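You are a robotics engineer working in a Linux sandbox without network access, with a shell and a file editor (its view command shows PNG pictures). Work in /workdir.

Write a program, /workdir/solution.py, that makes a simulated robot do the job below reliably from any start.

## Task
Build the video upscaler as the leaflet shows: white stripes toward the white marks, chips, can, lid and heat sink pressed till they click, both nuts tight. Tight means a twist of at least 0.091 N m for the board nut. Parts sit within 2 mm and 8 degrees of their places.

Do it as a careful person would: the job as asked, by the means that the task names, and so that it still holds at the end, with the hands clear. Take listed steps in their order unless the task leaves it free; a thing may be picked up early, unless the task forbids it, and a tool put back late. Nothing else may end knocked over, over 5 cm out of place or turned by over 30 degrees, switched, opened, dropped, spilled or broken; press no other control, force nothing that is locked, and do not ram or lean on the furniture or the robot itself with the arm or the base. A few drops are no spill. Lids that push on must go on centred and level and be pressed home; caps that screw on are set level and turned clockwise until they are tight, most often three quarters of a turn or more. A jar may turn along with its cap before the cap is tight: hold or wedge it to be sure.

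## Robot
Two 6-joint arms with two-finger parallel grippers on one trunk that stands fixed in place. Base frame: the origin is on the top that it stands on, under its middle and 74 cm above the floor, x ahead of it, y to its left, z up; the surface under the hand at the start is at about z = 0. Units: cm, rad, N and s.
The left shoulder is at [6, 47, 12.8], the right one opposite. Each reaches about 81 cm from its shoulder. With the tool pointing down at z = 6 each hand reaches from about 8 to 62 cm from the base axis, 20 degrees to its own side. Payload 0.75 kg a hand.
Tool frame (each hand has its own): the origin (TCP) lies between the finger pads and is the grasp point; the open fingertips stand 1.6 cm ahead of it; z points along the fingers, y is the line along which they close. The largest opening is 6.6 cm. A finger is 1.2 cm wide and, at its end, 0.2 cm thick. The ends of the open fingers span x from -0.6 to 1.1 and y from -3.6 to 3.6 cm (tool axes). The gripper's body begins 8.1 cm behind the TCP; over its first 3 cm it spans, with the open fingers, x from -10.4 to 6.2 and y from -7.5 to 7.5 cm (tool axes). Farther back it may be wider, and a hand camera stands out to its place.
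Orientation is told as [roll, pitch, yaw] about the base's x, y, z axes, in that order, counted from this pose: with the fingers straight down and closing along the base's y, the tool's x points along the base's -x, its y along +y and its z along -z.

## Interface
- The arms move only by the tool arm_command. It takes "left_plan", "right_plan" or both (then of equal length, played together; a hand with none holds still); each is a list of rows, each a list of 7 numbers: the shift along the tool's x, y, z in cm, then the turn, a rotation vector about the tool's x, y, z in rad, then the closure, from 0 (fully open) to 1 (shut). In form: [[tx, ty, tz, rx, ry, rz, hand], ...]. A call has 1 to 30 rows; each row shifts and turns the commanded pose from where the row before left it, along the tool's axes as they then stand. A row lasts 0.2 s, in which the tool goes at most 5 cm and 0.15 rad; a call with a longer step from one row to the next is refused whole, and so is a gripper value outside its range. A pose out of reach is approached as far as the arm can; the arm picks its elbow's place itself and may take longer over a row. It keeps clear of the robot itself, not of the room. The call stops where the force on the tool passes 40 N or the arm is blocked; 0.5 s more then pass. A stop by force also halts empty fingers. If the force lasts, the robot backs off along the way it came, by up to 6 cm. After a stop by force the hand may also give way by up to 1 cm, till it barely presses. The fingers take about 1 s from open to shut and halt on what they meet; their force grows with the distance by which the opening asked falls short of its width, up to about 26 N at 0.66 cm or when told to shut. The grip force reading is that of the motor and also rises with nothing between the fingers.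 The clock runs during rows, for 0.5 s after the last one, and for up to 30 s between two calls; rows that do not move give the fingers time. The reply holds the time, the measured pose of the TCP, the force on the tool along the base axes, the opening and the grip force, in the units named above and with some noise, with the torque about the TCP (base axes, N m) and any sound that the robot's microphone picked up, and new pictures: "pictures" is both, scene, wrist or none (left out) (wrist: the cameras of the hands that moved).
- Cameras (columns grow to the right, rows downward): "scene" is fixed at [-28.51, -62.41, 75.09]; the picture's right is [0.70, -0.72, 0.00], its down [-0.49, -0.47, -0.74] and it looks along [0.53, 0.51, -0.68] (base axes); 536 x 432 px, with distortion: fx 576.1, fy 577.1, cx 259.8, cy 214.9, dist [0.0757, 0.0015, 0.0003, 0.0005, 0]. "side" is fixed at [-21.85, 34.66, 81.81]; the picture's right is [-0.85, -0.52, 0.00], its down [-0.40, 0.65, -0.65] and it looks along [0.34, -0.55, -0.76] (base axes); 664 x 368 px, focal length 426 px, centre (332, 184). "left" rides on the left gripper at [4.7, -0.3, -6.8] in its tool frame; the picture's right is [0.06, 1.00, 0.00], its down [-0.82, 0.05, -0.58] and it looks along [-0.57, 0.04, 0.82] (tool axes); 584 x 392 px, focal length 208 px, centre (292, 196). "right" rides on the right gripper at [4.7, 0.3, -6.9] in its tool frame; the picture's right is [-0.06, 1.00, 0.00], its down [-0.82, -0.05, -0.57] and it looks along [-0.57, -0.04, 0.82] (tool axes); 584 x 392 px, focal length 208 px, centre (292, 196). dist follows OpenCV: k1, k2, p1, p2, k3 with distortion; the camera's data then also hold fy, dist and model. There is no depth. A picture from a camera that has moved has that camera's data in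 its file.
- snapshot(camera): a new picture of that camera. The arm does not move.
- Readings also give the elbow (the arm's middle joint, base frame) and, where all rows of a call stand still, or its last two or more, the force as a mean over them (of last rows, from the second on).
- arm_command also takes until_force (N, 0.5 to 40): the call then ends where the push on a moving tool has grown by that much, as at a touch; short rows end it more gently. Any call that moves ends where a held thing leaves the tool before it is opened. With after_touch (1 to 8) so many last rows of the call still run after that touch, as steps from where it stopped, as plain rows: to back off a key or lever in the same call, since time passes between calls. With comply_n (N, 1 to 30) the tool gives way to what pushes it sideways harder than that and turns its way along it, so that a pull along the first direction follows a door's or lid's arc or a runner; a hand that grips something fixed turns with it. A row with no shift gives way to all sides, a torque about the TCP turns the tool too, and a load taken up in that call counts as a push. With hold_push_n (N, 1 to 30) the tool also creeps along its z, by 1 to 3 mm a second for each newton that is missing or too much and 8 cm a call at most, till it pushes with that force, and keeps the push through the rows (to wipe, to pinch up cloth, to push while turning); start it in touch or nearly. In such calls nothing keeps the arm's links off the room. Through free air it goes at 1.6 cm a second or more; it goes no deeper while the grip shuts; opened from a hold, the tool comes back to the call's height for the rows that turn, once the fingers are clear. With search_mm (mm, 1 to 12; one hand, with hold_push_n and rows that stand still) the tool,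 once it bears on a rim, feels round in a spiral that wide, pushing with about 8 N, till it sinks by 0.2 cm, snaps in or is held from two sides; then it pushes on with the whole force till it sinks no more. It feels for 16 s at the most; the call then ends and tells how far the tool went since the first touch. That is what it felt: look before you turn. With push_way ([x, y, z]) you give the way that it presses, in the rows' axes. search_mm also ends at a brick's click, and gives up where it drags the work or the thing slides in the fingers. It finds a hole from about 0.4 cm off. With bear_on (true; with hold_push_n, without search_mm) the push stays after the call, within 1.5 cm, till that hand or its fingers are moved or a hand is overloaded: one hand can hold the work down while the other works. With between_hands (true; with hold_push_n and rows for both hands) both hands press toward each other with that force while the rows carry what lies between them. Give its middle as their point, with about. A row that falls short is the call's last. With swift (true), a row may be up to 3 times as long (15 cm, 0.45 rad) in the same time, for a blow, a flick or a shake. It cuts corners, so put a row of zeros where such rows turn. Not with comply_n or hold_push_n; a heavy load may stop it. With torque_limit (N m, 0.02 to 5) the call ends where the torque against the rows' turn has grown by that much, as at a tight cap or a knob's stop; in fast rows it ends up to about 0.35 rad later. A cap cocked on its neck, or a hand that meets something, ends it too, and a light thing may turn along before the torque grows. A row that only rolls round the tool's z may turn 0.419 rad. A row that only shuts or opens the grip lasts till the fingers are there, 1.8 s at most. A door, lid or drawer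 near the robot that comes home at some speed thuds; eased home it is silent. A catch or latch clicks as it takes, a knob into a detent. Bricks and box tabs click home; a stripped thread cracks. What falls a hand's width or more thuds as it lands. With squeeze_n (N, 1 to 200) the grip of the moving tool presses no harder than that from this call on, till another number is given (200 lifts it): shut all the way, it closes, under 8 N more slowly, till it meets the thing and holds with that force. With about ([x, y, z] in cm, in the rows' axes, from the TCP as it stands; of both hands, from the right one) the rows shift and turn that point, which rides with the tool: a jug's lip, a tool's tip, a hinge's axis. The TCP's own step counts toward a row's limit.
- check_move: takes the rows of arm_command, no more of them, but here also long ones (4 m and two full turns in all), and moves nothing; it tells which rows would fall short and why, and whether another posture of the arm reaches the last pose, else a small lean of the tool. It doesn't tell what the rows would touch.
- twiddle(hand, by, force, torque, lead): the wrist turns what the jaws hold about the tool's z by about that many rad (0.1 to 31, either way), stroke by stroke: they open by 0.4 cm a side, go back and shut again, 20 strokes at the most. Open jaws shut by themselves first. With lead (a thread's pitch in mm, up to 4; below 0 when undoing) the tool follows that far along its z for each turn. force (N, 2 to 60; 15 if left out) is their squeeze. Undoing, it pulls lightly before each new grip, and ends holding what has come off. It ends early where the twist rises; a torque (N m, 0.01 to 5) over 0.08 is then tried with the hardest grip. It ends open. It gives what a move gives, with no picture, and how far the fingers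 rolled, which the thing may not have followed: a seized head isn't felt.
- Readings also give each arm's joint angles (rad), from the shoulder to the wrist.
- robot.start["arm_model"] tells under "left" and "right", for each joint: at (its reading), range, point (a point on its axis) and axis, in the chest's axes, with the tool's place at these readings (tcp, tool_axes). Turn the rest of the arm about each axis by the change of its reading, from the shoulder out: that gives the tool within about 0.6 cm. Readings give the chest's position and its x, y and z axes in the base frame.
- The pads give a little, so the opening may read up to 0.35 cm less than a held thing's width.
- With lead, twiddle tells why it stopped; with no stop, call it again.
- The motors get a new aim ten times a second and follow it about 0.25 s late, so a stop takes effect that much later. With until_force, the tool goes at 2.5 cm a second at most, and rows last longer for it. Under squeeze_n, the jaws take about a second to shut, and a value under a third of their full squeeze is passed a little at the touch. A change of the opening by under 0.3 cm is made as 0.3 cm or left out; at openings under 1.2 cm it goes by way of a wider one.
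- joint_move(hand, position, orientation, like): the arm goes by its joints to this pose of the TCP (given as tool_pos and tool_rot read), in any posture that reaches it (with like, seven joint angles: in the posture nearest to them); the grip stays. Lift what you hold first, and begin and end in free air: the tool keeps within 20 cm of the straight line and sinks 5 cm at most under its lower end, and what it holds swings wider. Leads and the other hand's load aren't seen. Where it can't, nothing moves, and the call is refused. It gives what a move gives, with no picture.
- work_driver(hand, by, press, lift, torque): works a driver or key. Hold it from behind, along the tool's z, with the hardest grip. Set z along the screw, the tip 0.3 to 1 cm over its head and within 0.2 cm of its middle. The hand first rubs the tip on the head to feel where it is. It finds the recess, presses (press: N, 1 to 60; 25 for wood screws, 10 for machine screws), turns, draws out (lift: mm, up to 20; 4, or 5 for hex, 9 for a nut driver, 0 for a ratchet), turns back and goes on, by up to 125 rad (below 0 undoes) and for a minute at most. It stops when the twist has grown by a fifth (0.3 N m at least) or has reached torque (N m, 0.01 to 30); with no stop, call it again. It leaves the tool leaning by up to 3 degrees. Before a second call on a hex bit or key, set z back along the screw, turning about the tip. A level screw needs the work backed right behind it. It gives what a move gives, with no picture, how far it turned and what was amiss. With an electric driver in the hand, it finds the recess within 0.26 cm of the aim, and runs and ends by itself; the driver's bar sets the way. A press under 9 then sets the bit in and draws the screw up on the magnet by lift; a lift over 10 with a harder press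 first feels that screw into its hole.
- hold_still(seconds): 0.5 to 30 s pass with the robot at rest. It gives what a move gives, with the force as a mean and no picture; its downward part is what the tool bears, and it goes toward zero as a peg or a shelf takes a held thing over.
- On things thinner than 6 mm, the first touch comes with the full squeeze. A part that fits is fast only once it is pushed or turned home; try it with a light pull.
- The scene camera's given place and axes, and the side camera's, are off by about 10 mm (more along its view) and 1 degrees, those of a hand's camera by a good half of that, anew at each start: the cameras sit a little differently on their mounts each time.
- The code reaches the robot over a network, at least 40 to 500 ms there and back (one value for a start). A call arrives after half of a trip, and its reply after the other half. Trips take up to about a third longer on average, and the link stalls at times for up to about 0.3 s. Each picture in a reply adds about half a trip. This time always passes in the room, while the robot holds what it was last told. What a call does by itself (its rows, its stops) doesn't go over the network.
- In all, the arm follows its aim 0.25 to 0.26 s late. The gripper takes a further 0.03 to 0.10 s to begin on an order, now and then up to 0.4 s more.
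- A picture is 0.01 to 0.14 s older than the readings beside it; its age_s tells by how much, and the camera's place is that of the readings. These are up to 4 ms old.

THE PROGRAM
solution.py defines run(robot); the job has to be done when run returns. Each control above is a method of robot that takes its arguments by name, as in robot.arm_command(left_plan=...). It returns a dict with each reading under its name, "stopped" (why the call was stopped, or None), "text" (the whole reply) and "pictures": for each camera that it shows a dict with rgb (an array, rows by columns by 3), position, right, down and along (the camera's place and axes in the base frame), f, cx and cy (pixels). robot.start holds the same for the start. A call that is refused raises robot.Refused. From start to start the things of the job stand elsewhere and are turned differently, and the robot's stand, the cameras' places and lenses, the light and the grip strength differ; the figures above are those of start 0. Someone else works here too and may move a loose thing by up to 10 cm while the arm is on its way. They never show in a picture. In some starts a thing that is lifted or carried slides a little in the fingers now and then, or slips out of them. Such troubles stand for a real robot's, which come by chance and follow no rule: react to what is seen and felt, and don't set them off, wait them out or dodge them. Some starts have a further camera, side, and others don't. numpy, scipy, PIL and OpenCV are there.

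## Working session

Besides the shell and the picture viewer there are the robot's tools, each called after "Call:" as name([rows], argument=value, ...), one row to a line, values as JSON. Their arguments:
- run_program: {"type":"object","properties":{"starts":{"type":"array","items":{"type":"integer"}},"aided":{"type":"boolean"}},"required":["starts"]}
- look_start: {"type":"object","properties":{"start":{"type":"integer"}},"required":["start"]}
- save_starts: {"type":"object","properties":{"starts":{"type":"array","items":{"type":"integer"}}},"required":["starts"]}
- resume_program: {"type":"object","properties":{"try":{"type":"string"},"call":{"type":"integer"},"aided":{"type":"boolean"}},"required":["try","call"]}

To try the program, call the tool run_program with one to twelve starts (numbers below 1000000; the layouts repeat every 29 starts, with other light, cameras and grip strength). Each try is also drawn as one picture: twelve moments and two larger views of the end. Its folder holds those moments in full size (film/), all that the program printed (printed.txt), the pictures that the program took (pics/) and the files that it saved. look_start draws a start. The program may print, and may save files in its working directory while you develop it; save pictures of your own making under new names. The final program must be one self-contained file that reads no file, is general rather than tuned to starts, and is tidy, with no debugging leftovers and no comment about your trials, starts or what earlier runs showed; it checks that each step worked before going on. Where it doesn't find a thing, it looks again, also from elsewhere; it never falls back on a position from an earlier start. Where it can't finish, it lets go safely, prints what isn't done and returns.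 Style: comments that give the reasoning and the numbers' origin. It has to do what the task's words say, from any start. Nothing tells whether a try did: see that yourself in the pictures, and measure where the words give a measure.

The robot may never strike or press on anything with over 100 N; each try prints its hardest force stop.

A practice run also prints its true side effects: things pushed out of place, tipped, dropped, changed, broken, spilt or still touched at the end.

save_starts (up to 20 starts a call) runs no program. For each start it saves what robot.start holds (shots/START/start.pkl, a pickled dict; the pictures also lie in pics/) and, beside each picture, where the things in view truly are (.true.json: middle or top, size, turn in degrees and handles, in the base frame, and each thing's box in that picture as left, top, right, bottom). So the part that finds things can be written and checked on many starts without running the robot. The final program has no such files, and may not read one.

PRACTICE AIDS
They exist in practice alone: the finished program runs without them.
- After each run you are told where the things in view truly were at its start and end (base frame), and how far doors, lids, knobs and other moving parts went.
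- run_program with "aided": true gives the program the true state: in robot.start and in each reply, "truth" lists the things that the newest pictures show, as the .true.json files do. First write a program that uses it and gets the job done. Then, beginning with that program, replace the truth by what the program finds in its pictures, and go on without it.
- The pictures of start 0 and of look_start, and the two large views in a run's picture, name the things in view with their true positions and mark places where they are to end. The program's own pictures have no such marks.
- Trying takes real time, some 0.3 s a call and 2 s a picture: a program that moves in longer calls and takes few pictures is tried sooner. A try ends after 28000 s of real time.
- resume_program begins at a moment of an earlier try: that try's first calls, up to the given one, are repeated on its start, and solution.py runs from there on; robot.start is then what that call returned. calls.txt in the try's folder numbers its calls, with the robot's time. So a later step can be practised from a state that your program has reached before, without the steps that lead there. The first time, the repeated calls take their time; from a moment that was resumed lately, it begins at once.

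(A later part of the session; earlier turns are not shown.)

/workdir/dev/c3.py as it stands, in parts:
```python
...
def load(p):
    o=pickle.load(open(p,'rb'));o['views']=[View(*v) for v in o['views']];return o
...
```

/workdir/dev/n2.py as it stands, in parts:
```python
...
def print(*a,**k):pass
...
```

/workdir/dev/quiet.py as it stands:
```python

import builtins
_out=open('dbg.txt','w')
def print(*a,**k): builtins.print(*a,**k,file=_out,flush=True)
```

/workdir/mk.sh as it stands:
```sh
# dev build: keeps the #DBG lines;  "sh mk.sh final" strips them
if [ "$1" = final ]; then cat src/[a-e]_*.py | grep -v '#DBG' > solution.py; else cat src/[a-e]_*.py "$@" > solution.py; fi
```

Call:
run_program(starts=[203,204,205,206,207,208,209,210,211,212,213,214])

```text
start 203: the program ran to its end; ended at 1413 s after 1101 calls; force stops 0; side effects: none; picture: runs/040_start203/film.png
truly, at the start (base frame, cm): upscaler board middle [17.9, 5.4, 1.7], turned -117.0 degrees; output board middle [7.8, -30.8, 1.1], turned -103.0 degrees; long scaler chip middle [19.2, -22.0, 1.2], turned -103.0 degrees; frame store chip middle [15.0, -20.0, 1.2], turned -103.0 degrees; frame store chip middle [10.5, -18.9, 1.2], turned -103.0 degrees; clock can middle [6.3, -17.7, 1.3], turned -103.0 degrees; shield lid middle [5.6, -23.7, 0.8], turned -103.0 degrees; heat sink middle [11.1, -25.0, 1.5], turned -103.0 degrees; board nut middle [17.8, -28.9, 1.0], turned -103.0 degrees; board nut middle [16.6, -33.9, 1.0], turned -103.0 degrees; chip tray middle [11.6, -25.4, 0.7], turned -103.0 degrees; leaflet middle [40.8, -3.0, 13.3], turned -91.0 degrees
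truly, at the end (base frame, cm): upscaler board middle [18.5, 5.3, 1.7], turned -116.0 degrees; output board middle [15.5, -0.8, 2.9], turned -117.0 degrees; long scaler chip middle [24.3, 8.0, 1.9], turned -116.0 degrees; frame store chip middle [21.2, 10.8, 1.9], turned -116.0 degrees; frame store chip middle [17.6, 12.6, 1.9], turned -116.0 degrees; clock can middle [14.9, 7.5, 2.0], turned -116.0 degrees; shield lid middle [18.4, 5.5, 1.8], turned -117.0 degrees; heat sink middle [21.6, 2.2, 2.9], turned -116.0 degrees; board nut middle [11.5, 1.1, 3.0], turned -107.0 degrees; board nut middle [19.4, -2.8, 3.0], turned -133.0 degrees; chip tray middle [11.6, -25.3, 0.7], turned -103.0 degrees; leaflet middle [40.8, -3.0, 13.3], turned -91.0 degrees
All parts are fitted.

start 204: the program ran to its end; ended at 1260 s after 1043 calls; force stops 0; side effects: none; picture: runs/040_start204/film.png
truly, at the start (base frame, cm): upscaler board middle [17.3, 3.8, 1.7], turned -72.0 degrees; output board middle [10.4, -31.8, 1.1], turned -96.0 degrees; long scaler chip middle [20.5, -21.5, 1.2], turned -96.0 degrees; frame store chip middle [16.0, -20.1, 1.2], turned -96.0 degrees; frame store chip middle [11.4, -19.6, 1.2], turned -96.0 degrees; clock can middle [7.0, -19.0, 1.3], turned -96.0 degrees; shield lid middle [7.2, -25.1, 0.8], turned -96.0 degrees; heat sink middle [12.8, -25.6, 1.5], turned -96.0 degrees; board nut middle [20.0, -28.5, 1.0], turned -96.0 degrees; board nut middle [19.5, -33.7, 1.0], turned -96.0 degrees; chip tray middle [13.4, -25.9, 0.7], turned -96.0 degrees
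truly, at the end (base frame, cm): upscaler board middle [17.3, 3.8, 1.7], turned -73.0 degrees; output board middle [19.1, -2.7, 2.9], turned -73.0 degrees; long scaler chip middle [19.7, 9.7, 1.9], turned -73.0 degrees; frame store chip middle [15.5, 9.7, 1.9], turned -73.0 degrees; frame store chip middle [11.7, 8.6, 1.9], turned -73.0 degrees; clock can middle [13.1, 3.0, 2.0], turned -73.0 degrees; shield lid middle [17.0, 3.9, 1.8], turned -73.0 degrees; heat sink middle [21.7, 3.6, 2.9], turned -73.0 degrees; board nut middle [23.4, -1.5, 3.0], turned -95.0 degrees; board nut middle [15.0, -4.0, 3.0], turned -89.0 degrees; chip tray middle [13.3, -25.9, 0.7], turned -96.0 degrees; leaflet middle [42.0, 0.0, 13.3], turned -94.0 degrees
Trouble: stopped in row 6 (right hand): the held thing left the tool; the commanded pose is now the measured one
All parts are fitted.

start 205: the program ran to its end; ended at 1583 s after 1112 calls; force stops 0; side effects: none; picture: runs/040_start205/film.png
truly, at the start (base frame, cm): upscaler board middle [18.4, -0.2, 1.7], turned -75.0 degrees; output board middle [10.6, -31.2, 1.1], turned -90.0 degrees; long scaler chip middle [19.6, -20.0, 1.2], turned -90.0 degrees; frame store chip middle [15.0, -19.0, 1.2], turned -90.0 degrees; frame store chip middle [10.4, -19.0, 1.2], turned -90.0 degrees; clock can middle [6.0, -18.8, 1.3], turned -90.0 degrees; shield lid middle [6.8, -24.8, 0.8], turned -90.0 degrees; heat sink middle [12.4, -24.8, 1.5], turned -90.0 degrees; board nut middle [19.8, -27.0, 1.0], turned -90.0 degrees; board nut middle [19.8, -32.2, 1.0], turned -90.0 degrees; chip tray middle [13.0, -25.0, 0.7], turned -90.0 degrees
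truly, at the end (base frame, cm): upscaler board middle [18.2, -0.1, 1.7], turned -76.0 degrees; output board middle [19.7, -6.7, 2.9], turned -76.0 degrees; long scaler chip middle [20.9, 5.7, 1.9], turned -76.0 degrees; frame store chip middle [16.7, 5.9, 1.9], turned -76.0 degrees; frame store chip middle [12.8, 4.9, 1.9], turned -76.0 degrees; clock can middle [14.0, -0.8, 2.0], turned -76.0 degrees; shield lid middle [17.9, 0.0, 1.8], turned -76.0 degrees; heat sink middle [22.6, -0.5, 2.9], turned -76.0 degrees; board nut middle [24.1, -5.7, 3.0], turned -81.0 degrees; board nut middle [15.6, -7.8, 3.0], turned 38.0 degrees; chip tray middle [13.1, -25.0, 0.7], turned -90.0 degrees; leaflet middle [39.7, -2.7, 13.3], turned -90.0 degrees
Trouble: the board nut is not in the fingers
Trouble: the board nut is not in its seat
All parts are fitted.

start 206: the program ran to its end; ended at 1894 s after 1290 calls; force stops 0; side effects: none; picture: runs/040_start206/film.png
truly, at the start (base frame, cm): upscaler board middle [18.8, 2.0, 1.7], turned -87.0 degrees; output board middle [12.8, -31.6, 1.1], turned -89.0 degrees; long scaler chip middle [21.6, -20.2, 1.2], turned -89.0 degrees; frame store chip middle [17.0, -19.3, 1.2], turned -89.0 degrees; frame store chip middle [12.4, -19.4, 1.2], turned -89.0 degrees; clock can middle [8.0, -19.2, 1.3], turned -89.0 degrees; shield lid middle [8.9, -25.2, 0.8], turned -89.0 degrees; heat sink middle [14.5, -25.1, 1.5], turned -89.0 degrees; board nut middle [21.9, -27.2, 1.0], turned -89.0 degrees; board nut middle [22.0, -32.4, 1.0], turned -89.0 degrees; chip tray middle [15.1, -25.3, 0.7], turned -89.0 degrees; leaflet middle [41.7, -1.9, 13.3], turned -91.0 degrees
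truly, at the end (base frame, cm): upscaler board middle [18.2, 0.8, 1.7], turned -88.0 degrees; output board middle [18.5, -5.9, 2.9], turned -88.0 degrees; long scaler chip middle [22.1, 6.0, 1.9], turned -88.0 degrees; frame store chip middle [18.0, 7.0, 1.9], turned -88.0 degrees; frame store chip middle [14.0, 6.9, 1.9], turned -88.0 degrees; clock can middle [14.0, 1.1, 2.0], turned -88.0 degrees; shield lid middle [18.0, 1.0, 1.8], turned -88.0 degrees; heat sink middle [22.5, -0.4, 2.9], turned -88.0 degrees; board nut middle [14.1, -6.1, 3.0], turned -94.0 degrees; board nut middle [22.9, -5.8, 3.0], turned -97.0 degrees; chip tray middle [15.1, -25.3, 0.7], turned -89.0 degrees; leaflet middle [41.7, -1.9, 13.3], turned -91.0 degrees
Trouble: the long scaler chip does not enter its seat
All parts are fitted.

start 207: the program ran to its end; ended at 1547 s after 1138 calls; force stops 0; side effects: none; picture: runs/040_start207/film.png
truly, at the start (base frame, cm): upscaler board middle [15.8, 0.1, 1.7], turned -96.0 degrees; output board middle [11.4, -31.4, 1.1], turned -87.0 degrees; long scaler chip middle [19.9, -19.8, 1.2], turned -87.0 degrees; frame store chip middle [15.3, -19.0, 1.2], turned -87.0 degrees; frame store chip middle [10.7, -19.2, 1.2], turned -87.0 degrees; clock can middle [6.3, -19.2, 1.3], turned -87.0 degrees; shield lid middle [7.3, -25.2, 0.8], turned -87.0 degrees; heat sink middle [12.9, -24.9, 1.5], turned -87.0 degrees; board nut middle [20.4, -26.8, 1.0], turned -87.0 degrees; board nut middle [20.7, -32.0, 1.0], turned -87.0 degrees; chip tray middle [13.6, -25.1, 0.7], turned -87.0 degrees
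truly, at the end (base frame, cm): upscaler board middle [15.9, 0.0, 1.7], turned -96.0 degrees; output board middle [15.2, -6.7, 2.9], turned -96.0 degrees; long scaler chip middle [20.4, 4.6, 1.9], turned -96.0 degrees; frame store chip middle [16.5, 6.2, 1.9], turned -96.0 degrees; frame store chip middle [12.5, 6.6, 1.9], turned -96.0 degrees; clock can middle [11.7, 0.9, 2.0], turned -96.0 degrees; shield lid middle [15.7, 0.2, 1.8], turned -96.0 degrees; heat sink middle [19.9, -1.8, 2.9], turned -96.0 degrees; board nut middle [19.5, -7.2, 3.0], turned -99.0 degrees; board nut middle [10.8, -6.3, 3.0], turned -103.0 degrees; chip tray middle [13.6, -25.1, 0.7], turned -87.0 degrees; leaflet middle [40.9, 0.2, 13.3], turned -93.0 degrees
Trouble: the frame store chip does not enter its seat
All parts are fitted.

start 208: the program ran to its end; ended at 1255 s after 970 calls; force stops 0; side effects: none; picture: runs/040_start208/film.png
truly, at the start (base frame, cm): upscaler board middle [17.1, 1.5, 1.7], turned -91.0 degrees; output board middle [9.5, -30.8, 1.1], turned -84.0 degrees; long scaler chip middle [17.3, -18.8, 1.2], turned -84.0 degrees; frame store chip middle [12.6, -18.3, 1.2], turned -84.0 degrees; frame store chip middle [8.1, -18.7, 1.2], turned -84.0 degrees; clock can middle [3.7, -19.0, 1.3], turned -84.0 degrees; shield lid middle [5.1, -24.9, 0.8], turned -84.0 degrees; heat sink middle [10.6, -24.3, 1.5], turned -84.0 degrees; board nut middle [18.2, -25.7, 1.0], turned -84.0 degrees; board nut middle [18.7, -30.9, 1.0], turned -84.0 degrees; chip tray middle [11.3, -24.4, 0.7], turned -84.0 degrees
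truly, at the end (base frame, cm): upscaler board middle [17.0, 2.1, 1.7], turned -93.0 degrees; output board middle [16.6, -4.7, 2.9], turned -93.0 degrees; long scaler chip middle [21.2, 6.9, 1.9], turned -92.0 degrees; frame store chip middle [17.3, 8.3, 1.9], turned -92.0 degrees; frame store chip middle [13.3, 8.4, 1.9], turned -92.0 degrees; clock can middle [12.8, 2.6, 2.0], turned -92.0 degrees; shield lid middle [16.8, 2.3, 1.8], turned -92.0 degrees; heat sink middle [21.1, 0.5, 2.9], turned -92.0 degrees; board nut middle [21.1, -4.9, 3.0], turned -100.0 degrees; board nut middle [12.3, -4.5, 3.0], turned -100.0 degrees; chip tray middle [11.2, -24.4, 0.7], turned -84.0 degrees; leaflet middle [42.7, -4.4, 13.3], turned -97.0 degrees
All parts are fitted.

start 209: the program ran to its end; ended at 1213 s after 981 calls; force stops 0; side effects: none; picture: runs/040_start209/film.png
truly, at the start (base frame, cm): upscaler board middle [16.9, -0.3, 1.7], turned -90.0 degrees; output board middle [11.7, -31.5, 1.1], turned -99.0 degrees; long scaler chip middle [22.3, -21.8, 1.2], turned -99.0 degrees; frame store chip middle [17.9, -20.1, 1.2], turned -99.0 degrees; frame store chip middle [13.3, -19.5, 1.2], turned -99.0 degrees; clock can middle [9.0, -18.6, 1.3], turned -99.0 degrees; shield lid middle [8.9, -24.7, 0.8], turned -99.0 degrees; heat sink middle [14.4, -25.5, 1.5], turned -99.0 degrees; board nut middle [21.4, -28.8, 1.0], turned -99.0 degrees; board nut middle [20.6, -33.9, 1.0], turned -99.0 degrees; leaflet middle [40.2, 1.6, 13.3], turned -88.0 degrees; chip tray middle [15.0, -25.8, 0.7], turned -99.0 degrees
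truly, at the end (base frame, cm): upscaler board middle [16.9, -0.3, 1.7], turned -89.0 degrees; output board middle [16.9, -7.0, 2.9], turned -89.0 degrees; long scaler chip middle [20.8, 4.8, 1.9], turned -89.0 degrees; frame store chip middle [12.8, 5.9, 1.9], turned -90.0 degrees; frame store chip middle [16.8, 5.9, 1.9], turned -89.0 degrees; clock can middle [12.7, 0.1, 2.0], turned -89.0 degrees; shield lid middle [16.7, -0.1, 1.8], turned -89.0 degrees; heat sink middle [21.1, -1.6, 2.9], turned -89.0 degrees; board nut middle [12.5, -7.1, 3.0], turned -93.0 degrees; board nut middle [21.3, -7.0, 3.0], turned -90.0 degrees; chip tray middle [15.0, -25.8, 0.7], turned -99.0 degrees; leaflet middle [40.2, 1.6, 13.3], turned -88.0 degrees
All parts are fitted.

start 210: the program ran to its end; ended at 1321 s after 977 calls; force stops 0; side effects: none; picture: runs/040_start210/film.png
truly, at the start (base frame, cm): upscaler board middle [18.9, -1.3, 1.7], turned -95.0 degrees; output board middle [13.0, -31.3, 1.1], turned -87.0 degrees; long scaler chip middle [21.4, -19.6, 1.2], turned -87.0 degrees; frame store chip middle [16.7, -18.9, 1.2], turned -87.0 degrees; frame store chip middle [12.1, -19.1, 1.2], turned -87.0 degrees; clock can middle [7.7, -19.2, 1.3], turned -87.0 degrees; shield lid middle [8.9, -25.1, 0.8], turned -87.0 degrees; heat sink middle [14.5, -24.8, 1.5], turned -87.0 degrees; board nut middle [22.0, -26.6, 1.0], turned -87.0 degrees; board nut middle [22.3, -31.8, 1.0], turned -87.0 degrees; chip tray middle [15.1, -25.0, 0.7], turned -87.0 degrees
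truly, at the end (base frame, cm): upscaler board middle [19.2, -1.0, 1.7], turned -95.0 degrees; output board middle [18.6, -7.6, 2.9], turned -95.0 degrees; long scaler chip middle [23.6, 3.6, 1.9], turned -95.0 degrees; frame store chip middle [19.7, 5.2, 1.9], turned -95.0 degrees; frame store chip middle [15.8, 5.6, 1.9], turned -95.0 degrees; clock can middle [15.0, -0.2, 2.0], turned -95.0 degrees; shield lid middle [19.0, -0.8, 1.8], turned -95.0 degrees; heat sink middle [23.2, -2.7, 2.9], turned -95.0 degrees; board nut middle [14.2, -7.3, 3.0], turned -112.0 degrees; board nut middle [23.0, -8.1, 3.0], turned -129.0 degrees; chip tray middle [15.1, -25.0, 0.7], turned -87.0 degrees; leaflet middle [42.2, 1.1, 13.3], turned -90.0 degrees
All parts are fitted.

start 211: the program ran to its end; ended at 1324 s after 945 calls; force stops 0; side effects: none; picture: runs/040_start211/film.png
truly, at the start (base frame, cm): upscaler board middle [18.5, 0.6, 1.7], turned -78.0 degrees; output board middle [10.8, -31.9, 1.1], turned -93.0 degrees; long scaler chip middle [20.4, -21.2, 1.2], turned -93.0 degrees; frame store chip middle [15.8, -20.0, 1.2], turned -93.0 degrees; frame store chip middle [11.3, -19.7, 1.2], turned -93.0 degrees; clock can middle [6.9, -19.3, 1.3], turned -93.0 degrees; shield lid middle [7.4, -25.3, 0.8], turned -93.0 degrees; heat sink middle [12.9, -25.6, 1.5], turned -93.0 degrees; board nut middle [20.2, -28.2, 1.0], turned -93.0 degrees; board nut middle [20.0, -33.4, 1.0], turned -93.0 degrees; chip tray middle [13.5, -25.8, 0.7], turned -93.0 degrees
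truly, at the end (base frame, cm): upscaler board middle [18.3, 0.8, 1.7], turned -79.0 degrees; output board middle [19.6, -5.8, 2.9], turned -79.0 degrees; long scaler chip middle [21.3, 6.5, 1.9], turned -78.0 degrees; frame store chip middle [17.1, 6.9, 1.9], turned -79.0 degrees; frame store chip middle [13.2, 6.1, 1.9], turned -79.0 degrees; clock can middle [14.1, 0.4, 2.0], turned -79.0 degrees; shield lid middle [18.1, 1.0, 1.8], turned -79.0 degrees; heat sink middle [22.7, 0.3, 2.9], turned -78.0 degrees; board nut middle [15.4, -6.7, 3.0], turned -84.0 degrees; board nut middle [24.0, -5.0, 3.0], turned -87.0 degrees; chip tray middle [13.5, -25.8, 0.7], turned -93.0 degrees; leaflet middle [42.8, -1.1, 13.3], turned -102.0 degrees
All parts are fitted.

start 212: the program ran to its end; ended at 1190 s after 999 calls; force stops 0; side effects: none; picture: runs/040_start212/film.png
truly, at the start (base frame, cm): upscaler board middle [13.3, 10.1, 1.7], turned -92.0 degrees; output board middle [8.4, -28.0, 1.1], turned -84.0 degrees; long scaler chip middle [16.1, -15.9, 1.2], turned -84.0 degrees; frame store chip middle [11.4, -15.4, 1.2], turned -84.0 degrees; frame store chip middle [6.9, -15.9, 1.2], turned -84.0 degrees; clock can middle [2.5, -16.2, 1.3], turned -84.0 degrees; shield lid middle [3.9, -22.1, 0.8], turned -84.0 degrees; heat sink middle [9.5, -21.4, 1.5], turned -84.0 degrees; board nut middle [17.1, -22.8, 1.0], turned -84.0 degrees; board nut middle [17.7, -28.0, 1.0], turned -84.0 degrees; leaflet middle [34.1, 0.7, 13.3], turned -89.0 degrees; chip tray middle [10.1, -21.6, 0.7], turned -84.0 degrees
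truly, at the end (base frame, cm): upscaler board middle [13.7, 9.9, 1.7], turned -90.0 degrees; output board middle [13.7, 3.1, 2.9], turned -90.0 degrees; long scaler chip middle [17.7, 14.9, 1.9], turned -89.0 degrees; frame store chip middle [9.7, 16.0, 1.9], turned -90.0 degrees; frame store chip middle [13.7, 16.1, 1.9], turned -90.0 degrees; clock can middle [9.5, 10.2, 2.0], turned -90.0 degrees; shield lid middle [13.5, 10.0, 1.8], turned -90.0 degrees; heat sink middle [17.9, 8.5, 2.9], turned -90.0 degrees; board nut middle [9.4, 3.0, 3.0], turned -94.0 degrees; board nut middle [18.2, 3.1, 3.0], turned -94.0 degrees; chip tray middle [10.2, -21.6, 0.7], turned -84.0 degrees; leaflet middle [34.1, 0.7, 13.3], turned -89.0 degrees
All parts are fitted.

start 213: the program ran to its end; ended at 1189 s after 920 calls; force stops 0; side effects: none; picture: runs/040_start213/film.png
truly, at the start (base frame, cm): upscaler board middle [15.2, -1.0, 1.7], turned -98.0 degrees; output board middle [9.9, -31.8, 1.1], turned -92.0 degrees; long scaler chip middle [19.3, -21.0, 1.2], turned -92.0 degrees; frame store chip middle [14.8, -19.8, 1.2], turned -92.0 degrees; frame store chip middle [10.2, -19.6, 1.2], turned -92.0 degrees; clock can middle [5.8, -19.2, 1.3], turned -92.0 degrees; shield lid middle [6.3, -25.2, 0.8], turned -92.0 degrees; heat sink middle [11.9, -25.4, 1.5], turned -92.0 degrees; board nut middle [19.2, -28.0, 1.0], turned -92.0 degrees; board nut middle [19.0, -33.1, 1.0], turned -92.0 degrees; chip tray middle [12.5, -25.7, 0.7], turned -92.0 degrees; leaflet middle [42.3, -2.1, 13.3], turned -88.0 degrees
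truly, at the end (base frame, cm): upscaler board middle [17.4, -0.9, 1.7], turned -94.0 degrees; output board middle [16.9, -7.6, 2.9], turned -94.0 degrees; long scaler chip middle [21.7, 3.8, 1.9], turned -94.0 degrees; frame store chip middle [17.8, 5.3, 1.9], turned -94.0 degrees; frame store chip middle [13.8, 5.6, 1.9], turned -94.0 degrees; clock can middle [13.2, -0.2, 2.0], turned -94.0 degrees; shield lid middle [17.2, -0.7, 1.8], turned -94.0 degrees; heat sink middle [21.5, -2.6, 2.9], turned -94.0 degrees; board nut middle [21.3, -8.0, 3.0], turned -100.0 degrees; board nut middle [12.5, -7.4, 3.0], turned -101.0 degrees; chip tray middle [12.6, -25.6, 0.7], turned -93.0 degrees; leaflet middle [42.3, -2.1, 13.3], turned -88.0 degrees
All parts are fitted.

start 214: the program ran to its end; ended at 1407 s after 1016 calls; force stops 0; side effects: none; picture: runs/040_start214/film.png
truly, at the start (base frame, cm): upscaler board middle [16.3, 3.7, 1.7], turned -84.0 degrees; output board middle [8.1, -31.1, 1.1], turned -88.0 degrees; long scaler chip middle [16.7, -19.6, 1.2], turned -88.0 degrees; frame store chip middle [12.1, -18.8, 1.2], turned -88.0 degrees; frame store chip middle [7.5, -18.9, 1.2], turned -88.0 degrees; clock can middle [3.1, -18.9, 1.3], turned -88.0 degrees; shield lid middle [4.1, -24.9, 0.8], turned -88.0 degrees; heat sink middle [9.7, -24.7, 1.5], turned -88.0 degrees; board nut middle [17.2, -26.6, 1.0], turned -88.0 degrees; board nut middle [17.3, -31.8, 1.0], turned -88.0 degrees
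truly, at the end (base frame, cm): upscaler board middle [17.0, 3.7, 1.7], turned -83.0 degrees; output board middle [17.8, -2.9, 2.9], turned -83.0 degrees; long scaler chip middle [20.4, 9.1, 1.9], turned -83.0 degrees; frame store chip middle [16.3, 9.9, 1.9], turned -84.0 degrees; frame store chip middle [12.3, 9.4, 1.9], turned -84.0 degrees; clock can middle [12.8, 3.6, 2.0], turned -83.0 degrees; shield lid middle [16.8, 3.9, 1.8], turned -84.0 degrees; heat sink middle [21.3, 2.8, 2.9], turned -83.0 degrees; board nut middle [13.4, -3.5, 3.0], turned -107.0 degrees; board nut middle [22.2, -2.5, 3.0], turned -105.0 degrees; chip tray middle [10.4, -24.8, 0.7], turned -88.0 degrees; leaflet middle [41.2, 1.8, 13.3], turned -77.0 degrees
All parts are fitted.
```

```bash
cd /workdir && cp solution.py dev/final_040.py; ls runs/040_start205/film; for s in 204 205 206 207; do cat runs/040_start$s/printed.txt; ls runs/040_start$s/pics | grep -c right.png; done; ls runs/040_start206/pics | grep right.png | head -50 | tr '\n' ' '
```

```text
00_0s.png
01_46s.png
02_94s.png
03_150s.png
04_236s.png
05_362s.png
06_585s.png
07_721s.png
08_889s.png
09_1096s.png
10_1349s.png
11_1583s.png
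Trouble: stopped in row 6 (right hand): the held thing left the tool; the commanded pose is now the measured one
All parts are fitted.
127
Trouble: the board nut is not in the fingers
Trouble: the board nut is not in its seat
All parts are fitted.
125
Trouble: the long scaler chip does not enter its seat
All parts are fitted.
132
Trouble: the frame store chip does not enter its seat
All parts are fitted.
126
000_right.png 005_right.png 008_right.png 010_right.png 013_right.png 015_right.png 018_right.png 021_right.png 023_right.png 026_right.png 029_right.png 031_right.png 057_right.png 060_right.png 062_right.png 065_right.png 067_right.png 070_right.png 072_right.png 075_right.png 078_right.png 096_right.png 100_right.png 1018_right.png 1020_right.png 1120_right.png 1122_right.png 1151_right.png 1153_right.png 1155_right.png 1157_right.png 1159_right.png 1161_right.png 1163_right.png 1165_right.png 117_right.png 1183_right.png 1187_right.png 1189_right.png 1335_right.png 1337_right.png 140_right.png 165_right.png 190_right.png 215_right.png 265_right.png 267_right.png 270_right.png 272_right.png 274_right.png 
```

View /workdir/runs/040_start205/film.png

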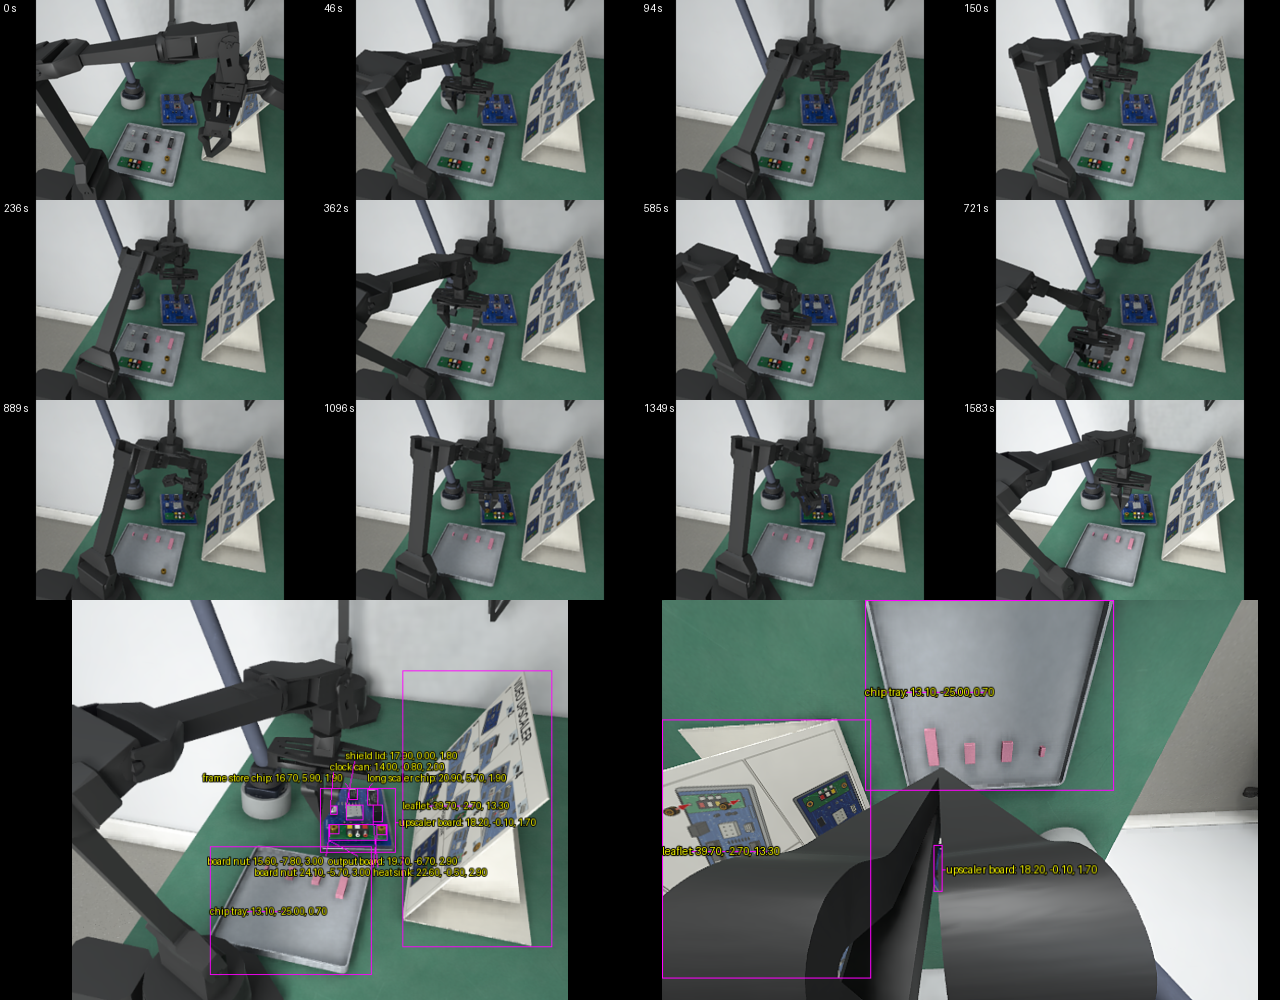

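```bash
cd /workdir && cat > dev/seq.py <<'E'
import sys,glob,json,re,cv2,numpy as np
r=sys.argv[1]
fs=sorted(glob.glob('runs/%s/pics/*_right.png'%r),key=lambda f:int(f.split('/')[-1].split('_')[0]))
N=[int(f.split('/')[-1].split('_')[0]) for f in fs]
if len(sys.argv)==2:
    print(' '.join('%d(%d,%d,%d)'%(n,*json.load(open(f[:-3]+'json'))['position']) for n,f in zip(N,fs)))
else:
    ims=[cv2.imread(fs[N.index(int(a))])[60:300,132:452] for a in sys.argv[2:]]
    ims=[cv2.resize(i,None,fx=1.3,fy=1.3,interpolation=cv2.INTER_CUBIC) for i in ims]
    while len(ims)%3: ims.append(ims[0]*0)
    cv2.imwrite('m.png',np.vstack([np.hstack(ims[i:i+3]) for i in range(0,len(ims),3)]))
E
python3 dev/seq.py 040_start205 | tr ' ' '\n' | tail -48 | tr '\n' ' '; echo; python3 dev/seq.py 040_start204 | tr ' ' '\n' | tail -n +12 | tr '\n' ' '
```

```text
557(12,-27,21) 559(12,-34,21) 561(22,-39,21) 563(10,-33,14) 565(10,-36,12) 585(10,-36,9) 588(21,-12,13) 613(16,-3,22) 616(13,-12,21) 618(12,-20,21) 620(12,-27,21) 622(12,-34,21) 624(22,-39,21) 626(19,-29,13) 628(19,-32,12) 648(19,-32,9) 651(22,-5,14) 653(25,-10,13) 781(22,-4,14) 783(25,-10,14) 804(16,-3,21) 806(13,-12,21) 808(12,-20,21) 810(12,-27,21) 812(12,-34,21) 814(22,-39,21) 816(19,-34,13) 818(19,-37,12) 836(19,-37,9) 839(17,-5,14) 842(17,-13,12) 870(17,-6,14) 872(17,-13,14) 906(16,-3,21) 908(13,-12,21) 910(12,-20,21) 912(12,-27,21) 914(12,-34,21) 916(22,-39,21) 965(15,-10,11) 967(15,-10,12) 990(29,-39,13) 992(25,-37,11) 1010(25,-37,8) 1014(17,-6,14) 1016(16,-13,12) 1149(17,-6,14) 1151(17,-12,14) 
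30(21,-7,12) 55(16,-4,21) 57(16,-3,22) 60(13,-12,21) 62(12,-20,21) 65(12,-27,21) 67(11,-34,21) 70(22,-39,21) 73(20,-23,13) 75(20,-26,12) 91(19,-26,9) 95(20,0,12) 119(20,0,13) 146(16,-3,21) 148(13,-12,21) 151(12,-20,21) 153(11,-27,21) 155(11,-34,21) 158(22,-39,21) 160(15,-22,13) 162(15,-25,12) 179(15,-25,9) 182(16,0,12) 204(16,0,13) 229(16,-3,21) 232(13,-12,21) 234(12,-20,21) 236(12,-27,21) 238(12,-34,21) 240(22,-40,21) 243(11,-21,13) 245(11,-24,12) 260(10,-24,9) 263(12,0,11) 285(12,0,12) 314(16,-3,21) 316(13,-12,21) 318(12,-20,21) 321(12,-27,21) 323(11,-34,21) 325(22,-40,21) 327(7,-21,14) 329(6,-24,12) 345(6,-24,9) 348(13,-6,11) 368(13,-6,13) 399(16,-3,21) 401(13,-12,21) 403(12,-20,21) 405(11,-27,21) 407(11,-34,21) 409(22,-40,21) 412(7,-27,13) 414(6,-30,11) 430(7,-30,9) 433(17,-5,12) 452(17,-5,13) 478(16,-3,21) 480(13,-12,21) 482(12,-20,21) 484(12,-27,21) 487(11,-34,21) 489(22,-40,21) 491(12,-27,14) 493(12,-30,13) 512(12,-30,10) 516(22,-5,14) 555(22,-5,14) 582(16,-3,21) 584(13,-12,21) 586(12,-20,21) 588(12,-27,21) 590(11,-34,21) 592(22,-39,21) 594(10,-33,14) 596(9,-37,12) 616(9,-37,9) 619(19,-11,13) 644(16,-3,22) 646(13,-12,21) 648(12,-20,21) 650(12,-27,21) 652(11,-34,21) 654(22,-40,21) 656(19,-30,13) 658(19,-33,12) 678(19,-33,9) 688(16,-3,22) 690(13,-12,21) 692(12,-20,21) 694(12,-27,21) 696(12,-34,21) 699(22,-39,21) 701(19,-29,13) 703(19,-32,12) 721(19,-32,9) 724(20,-4,14) 726(23,-10,12) 869(20,-4,14) 871(23,-10,13) 893(16,-3,21) 895(13,-12,21) 897(12,-20,21) 899(12,-27,21) 901(12,-34,21) 903(22,-39,21) 905(19,-35,13) 907(19,-38,12) 926(19,-38,9) 929(15,-5,14) 931(15,-12,13) 1058(15,-5,14) 1060(15,-12,14) 1082(17,-5,14) 1084(19,-11,14) 1106(16,-4,21) 
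```

```bash
cd /workdir && python3 dev/seq.py 040_start205 836 839 842 870 872 906 965 967 992; sed -n '838,872p' runs/040_start205/calls.txt | awk '{printf "%s:%s ",$1,$2}'
```

```text
838:1165.5 839:1166.5 840:1168.9 841:1169.9 842:1172.0 843:1174.2 844:1175.2 845:1177.5 846:1178.5 847:1180.8 848:1181.8 849:1183.9 850:1184.9 851:1186.9 852:1187.9 853:1190.8 854:1191.8 855:1196.3 856:1197.3 857:1198.3 858:1199.3 859:1200.2 860:1201.2 861:1202.1 862:1203.1 863:1204.1 864:1205.1 865:1206.1 866:1207.1 867:1208.1 868:1209.0 869:1210.0 870:1211.3 871:1212.9 872:1214.4 
```

View /workdir/m.png

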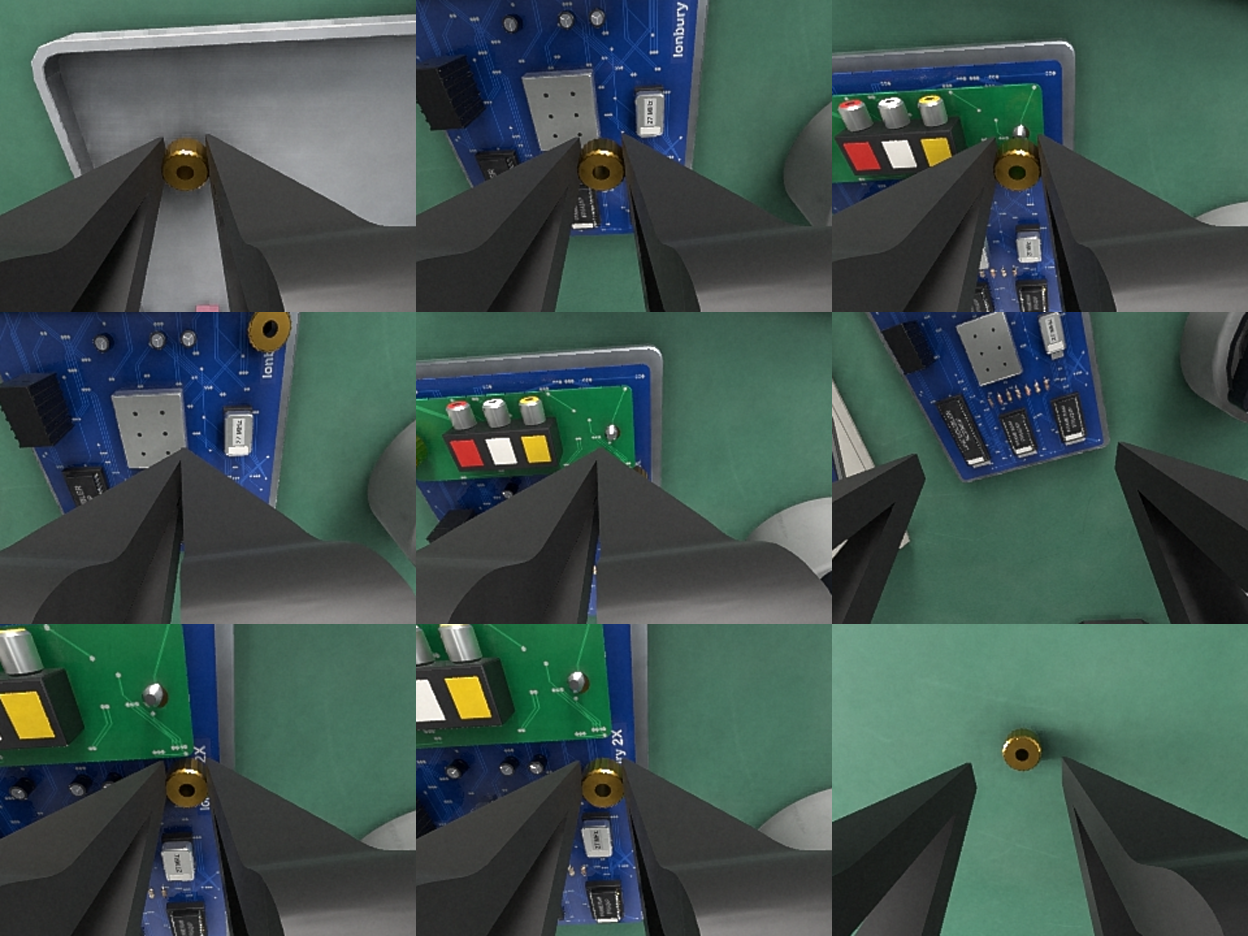

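```bash
cd /workdir && for r in 032_start121 035_start157 027_start100; do echo "## $r"; grep -B6 -A3 "board nut is not in the fingers" runs/$r/dbg.txt | cut -c1-430 | head -12; done; sed -n '812,835p' runs/040_start205/calls.txt | awk '{printf "%s:%s ",$1,$2}'; grep -n joint_move runs/040_start205/calls.txt | tr '\n' ' '
```

```text
## 032_start121
 recog 0.91 -34 0.97 [ 19.385 -31.441   1.641] -90.0
  down 10  (-15 10 143|2) (5 6 131|1) (8 1 119|3) (6 2 110|2) (-8 1 94|2) (-8 -2 79|2) (3 -3 67|2) (2 -2 53|4) (5 2 36|2) (1 -2 28|2) (2 -5 2|3) [3. 1. 1.]
 pick z 1.64 closing [ 0.051 -0.063  0.005] held [-0.057 -0.016  0.078  0.002  0.007  0.   ] 0.91 1.41
  board 32 [ 0.003  0.009 -0.009 -0.002  0.     0.001]
  in hand [-0.001  0.002  0.   ] 0.92 1.38
  down 14  (-15 -9 193|1) (-15 -6 170|1) (10 -5 168|2) (10 0 148|2) (7 3 143|1) (8 6 130|2) (6 3 123|1) (3 6 109|3) (-7 3 91|1) (-7 0 77|2) (-10 -1 66|8) (-9 -1 66|10) (-10 -1 65|12) (-10 -1 65|13) (-10 -1 65|15) [ -6.  -2. -15.]
Trouble: the board nut is not in the fingers
  TRUTH 1371.4 [('upscal', [17.0, 1.5, 1.7], -93.0, 0), ('board ', [21.0, -5.5, 3.0], -99.0, 0), ('board ', [12.2, -5.1, 3.4], 93.0, 0)]
  reset [ 0.017  0.142  0.023  0.007 -0.002  0.002] None
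  board 34 [-0.249 -0.122 -0.004 -0.003  0.002 -0.021]
## 035_start157
  in hand [-0.044 -0.004  0.   ] 0.61 1.36
  down 7  (-18 -24 156|1) (-13 -25 155|0) (5 -26 131|0) (2 -2 121|3) (2 -3 121|6) (3 -2 120|9) (3 -2 120|12) (3 -2 120|15) [ 0. -2.  1.]
  board 32 [ 0.141 -0.008 -0.014 -0.001 -0.002  0.01 ]
  in hand [-0.001 -0.017  0.   ] 0.57 1.38
   EXTRA 1602.9 None stopped in row 1 (right hand): the held thing left the tool; the commanded pose is now the measured one
  down 2  (15 -8 156|1) (7 -6 155|2) (-2 1 145|1) [-3.  4. -1.]
Trouble: the board nut is not in the fingers
  TRUTH 1603.8 [('upscal', [16.2, 0.6, 1.7], -78.0, 0), ('board ', [13.3, -6.9, 3.4], -79.0, 0), ('board ', [21.9, -5.1, 3.0], -85.0, 0)]
  SHORT [13.932 -7.339  8.624] [-0.069 -0.262 -0.798 -0.024  0.003  0.   ]
  reset [-0.001  0.101  0.009  0.004 -0.001  0.   ] None
## 027_start100
  down 11  (-6 -5 147|1) (-8 -15 119|2) (4 2 113|3) (6 4 101|2) (8 5 84|2) (-4 3 68|2) (-2 8 55|2) (-2 5 47|1) (0 7 37|2) (0 1 22|2) (2 1 10|2) (0 -5 1|1) [-3. -0. -0.]
 pick z 1.59 closing [-0.006 -0.074  0.   ] held [-0.067 -0.011  0.122  0.003  0.     0.   ] 0.86 1.39
  board 30 [ 0.009  0.004  0.016 -0.004  0.002  0.001]
  in hand [-0.001 -0.003  0.   ] 0.89 1.39
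   EXTRA 989.1 None stopped in row 1 (right hand): the held thing left the tool; the commanded pose is now the measured one
  down 7  (-12 -8 163|0) (4 -5 161|1) (3 9 160|1) (5 1 138|1) (1 -11 125|0) (2 -14 111|0) (1 -17 94|1) (1 -18 77|1) [14. -3.  2.]
Trouble: the board nut is not in the fingers
  TRUTH 989.9 [('upscal', [15.3, -0.2, 1.7], -86.0, 0), ('board ', [12.7, -0.6, 2.3], -121.0, 137), ('board ', [20.2, -6.6, 3.0], -106.0, 0)]
  reset [-0.031 -0.    -0.117 -0.006  0.    -0.   ] None
 cand board nut 
812:1139.4 813:1140.7 814:1141.7 815:1142.7 816:1143.7 817:1144.7 818:1145.7 819:1146.6 820:1147.7 821:1148.7 822:1149.6 823:1150.6 824:1151.5 825:1152.5 826:1153.4 827:1154.4 828:1155.5 829:1156.4 830:1157.4 831:1158.3 832:1159.3 833:1160.3 834:1161.2 835:1162.2 2:2 6.3 s joint_move 720:720 1015.1 s joint_move 806:806 1127.0 s joint_move 841:841 1169.9 s joint_move 1080:1080 1542.8 s joint_move 
```

```bash
cd /workdir && sh mk.sh dev/quiet.py
```

```text
(no output)
```

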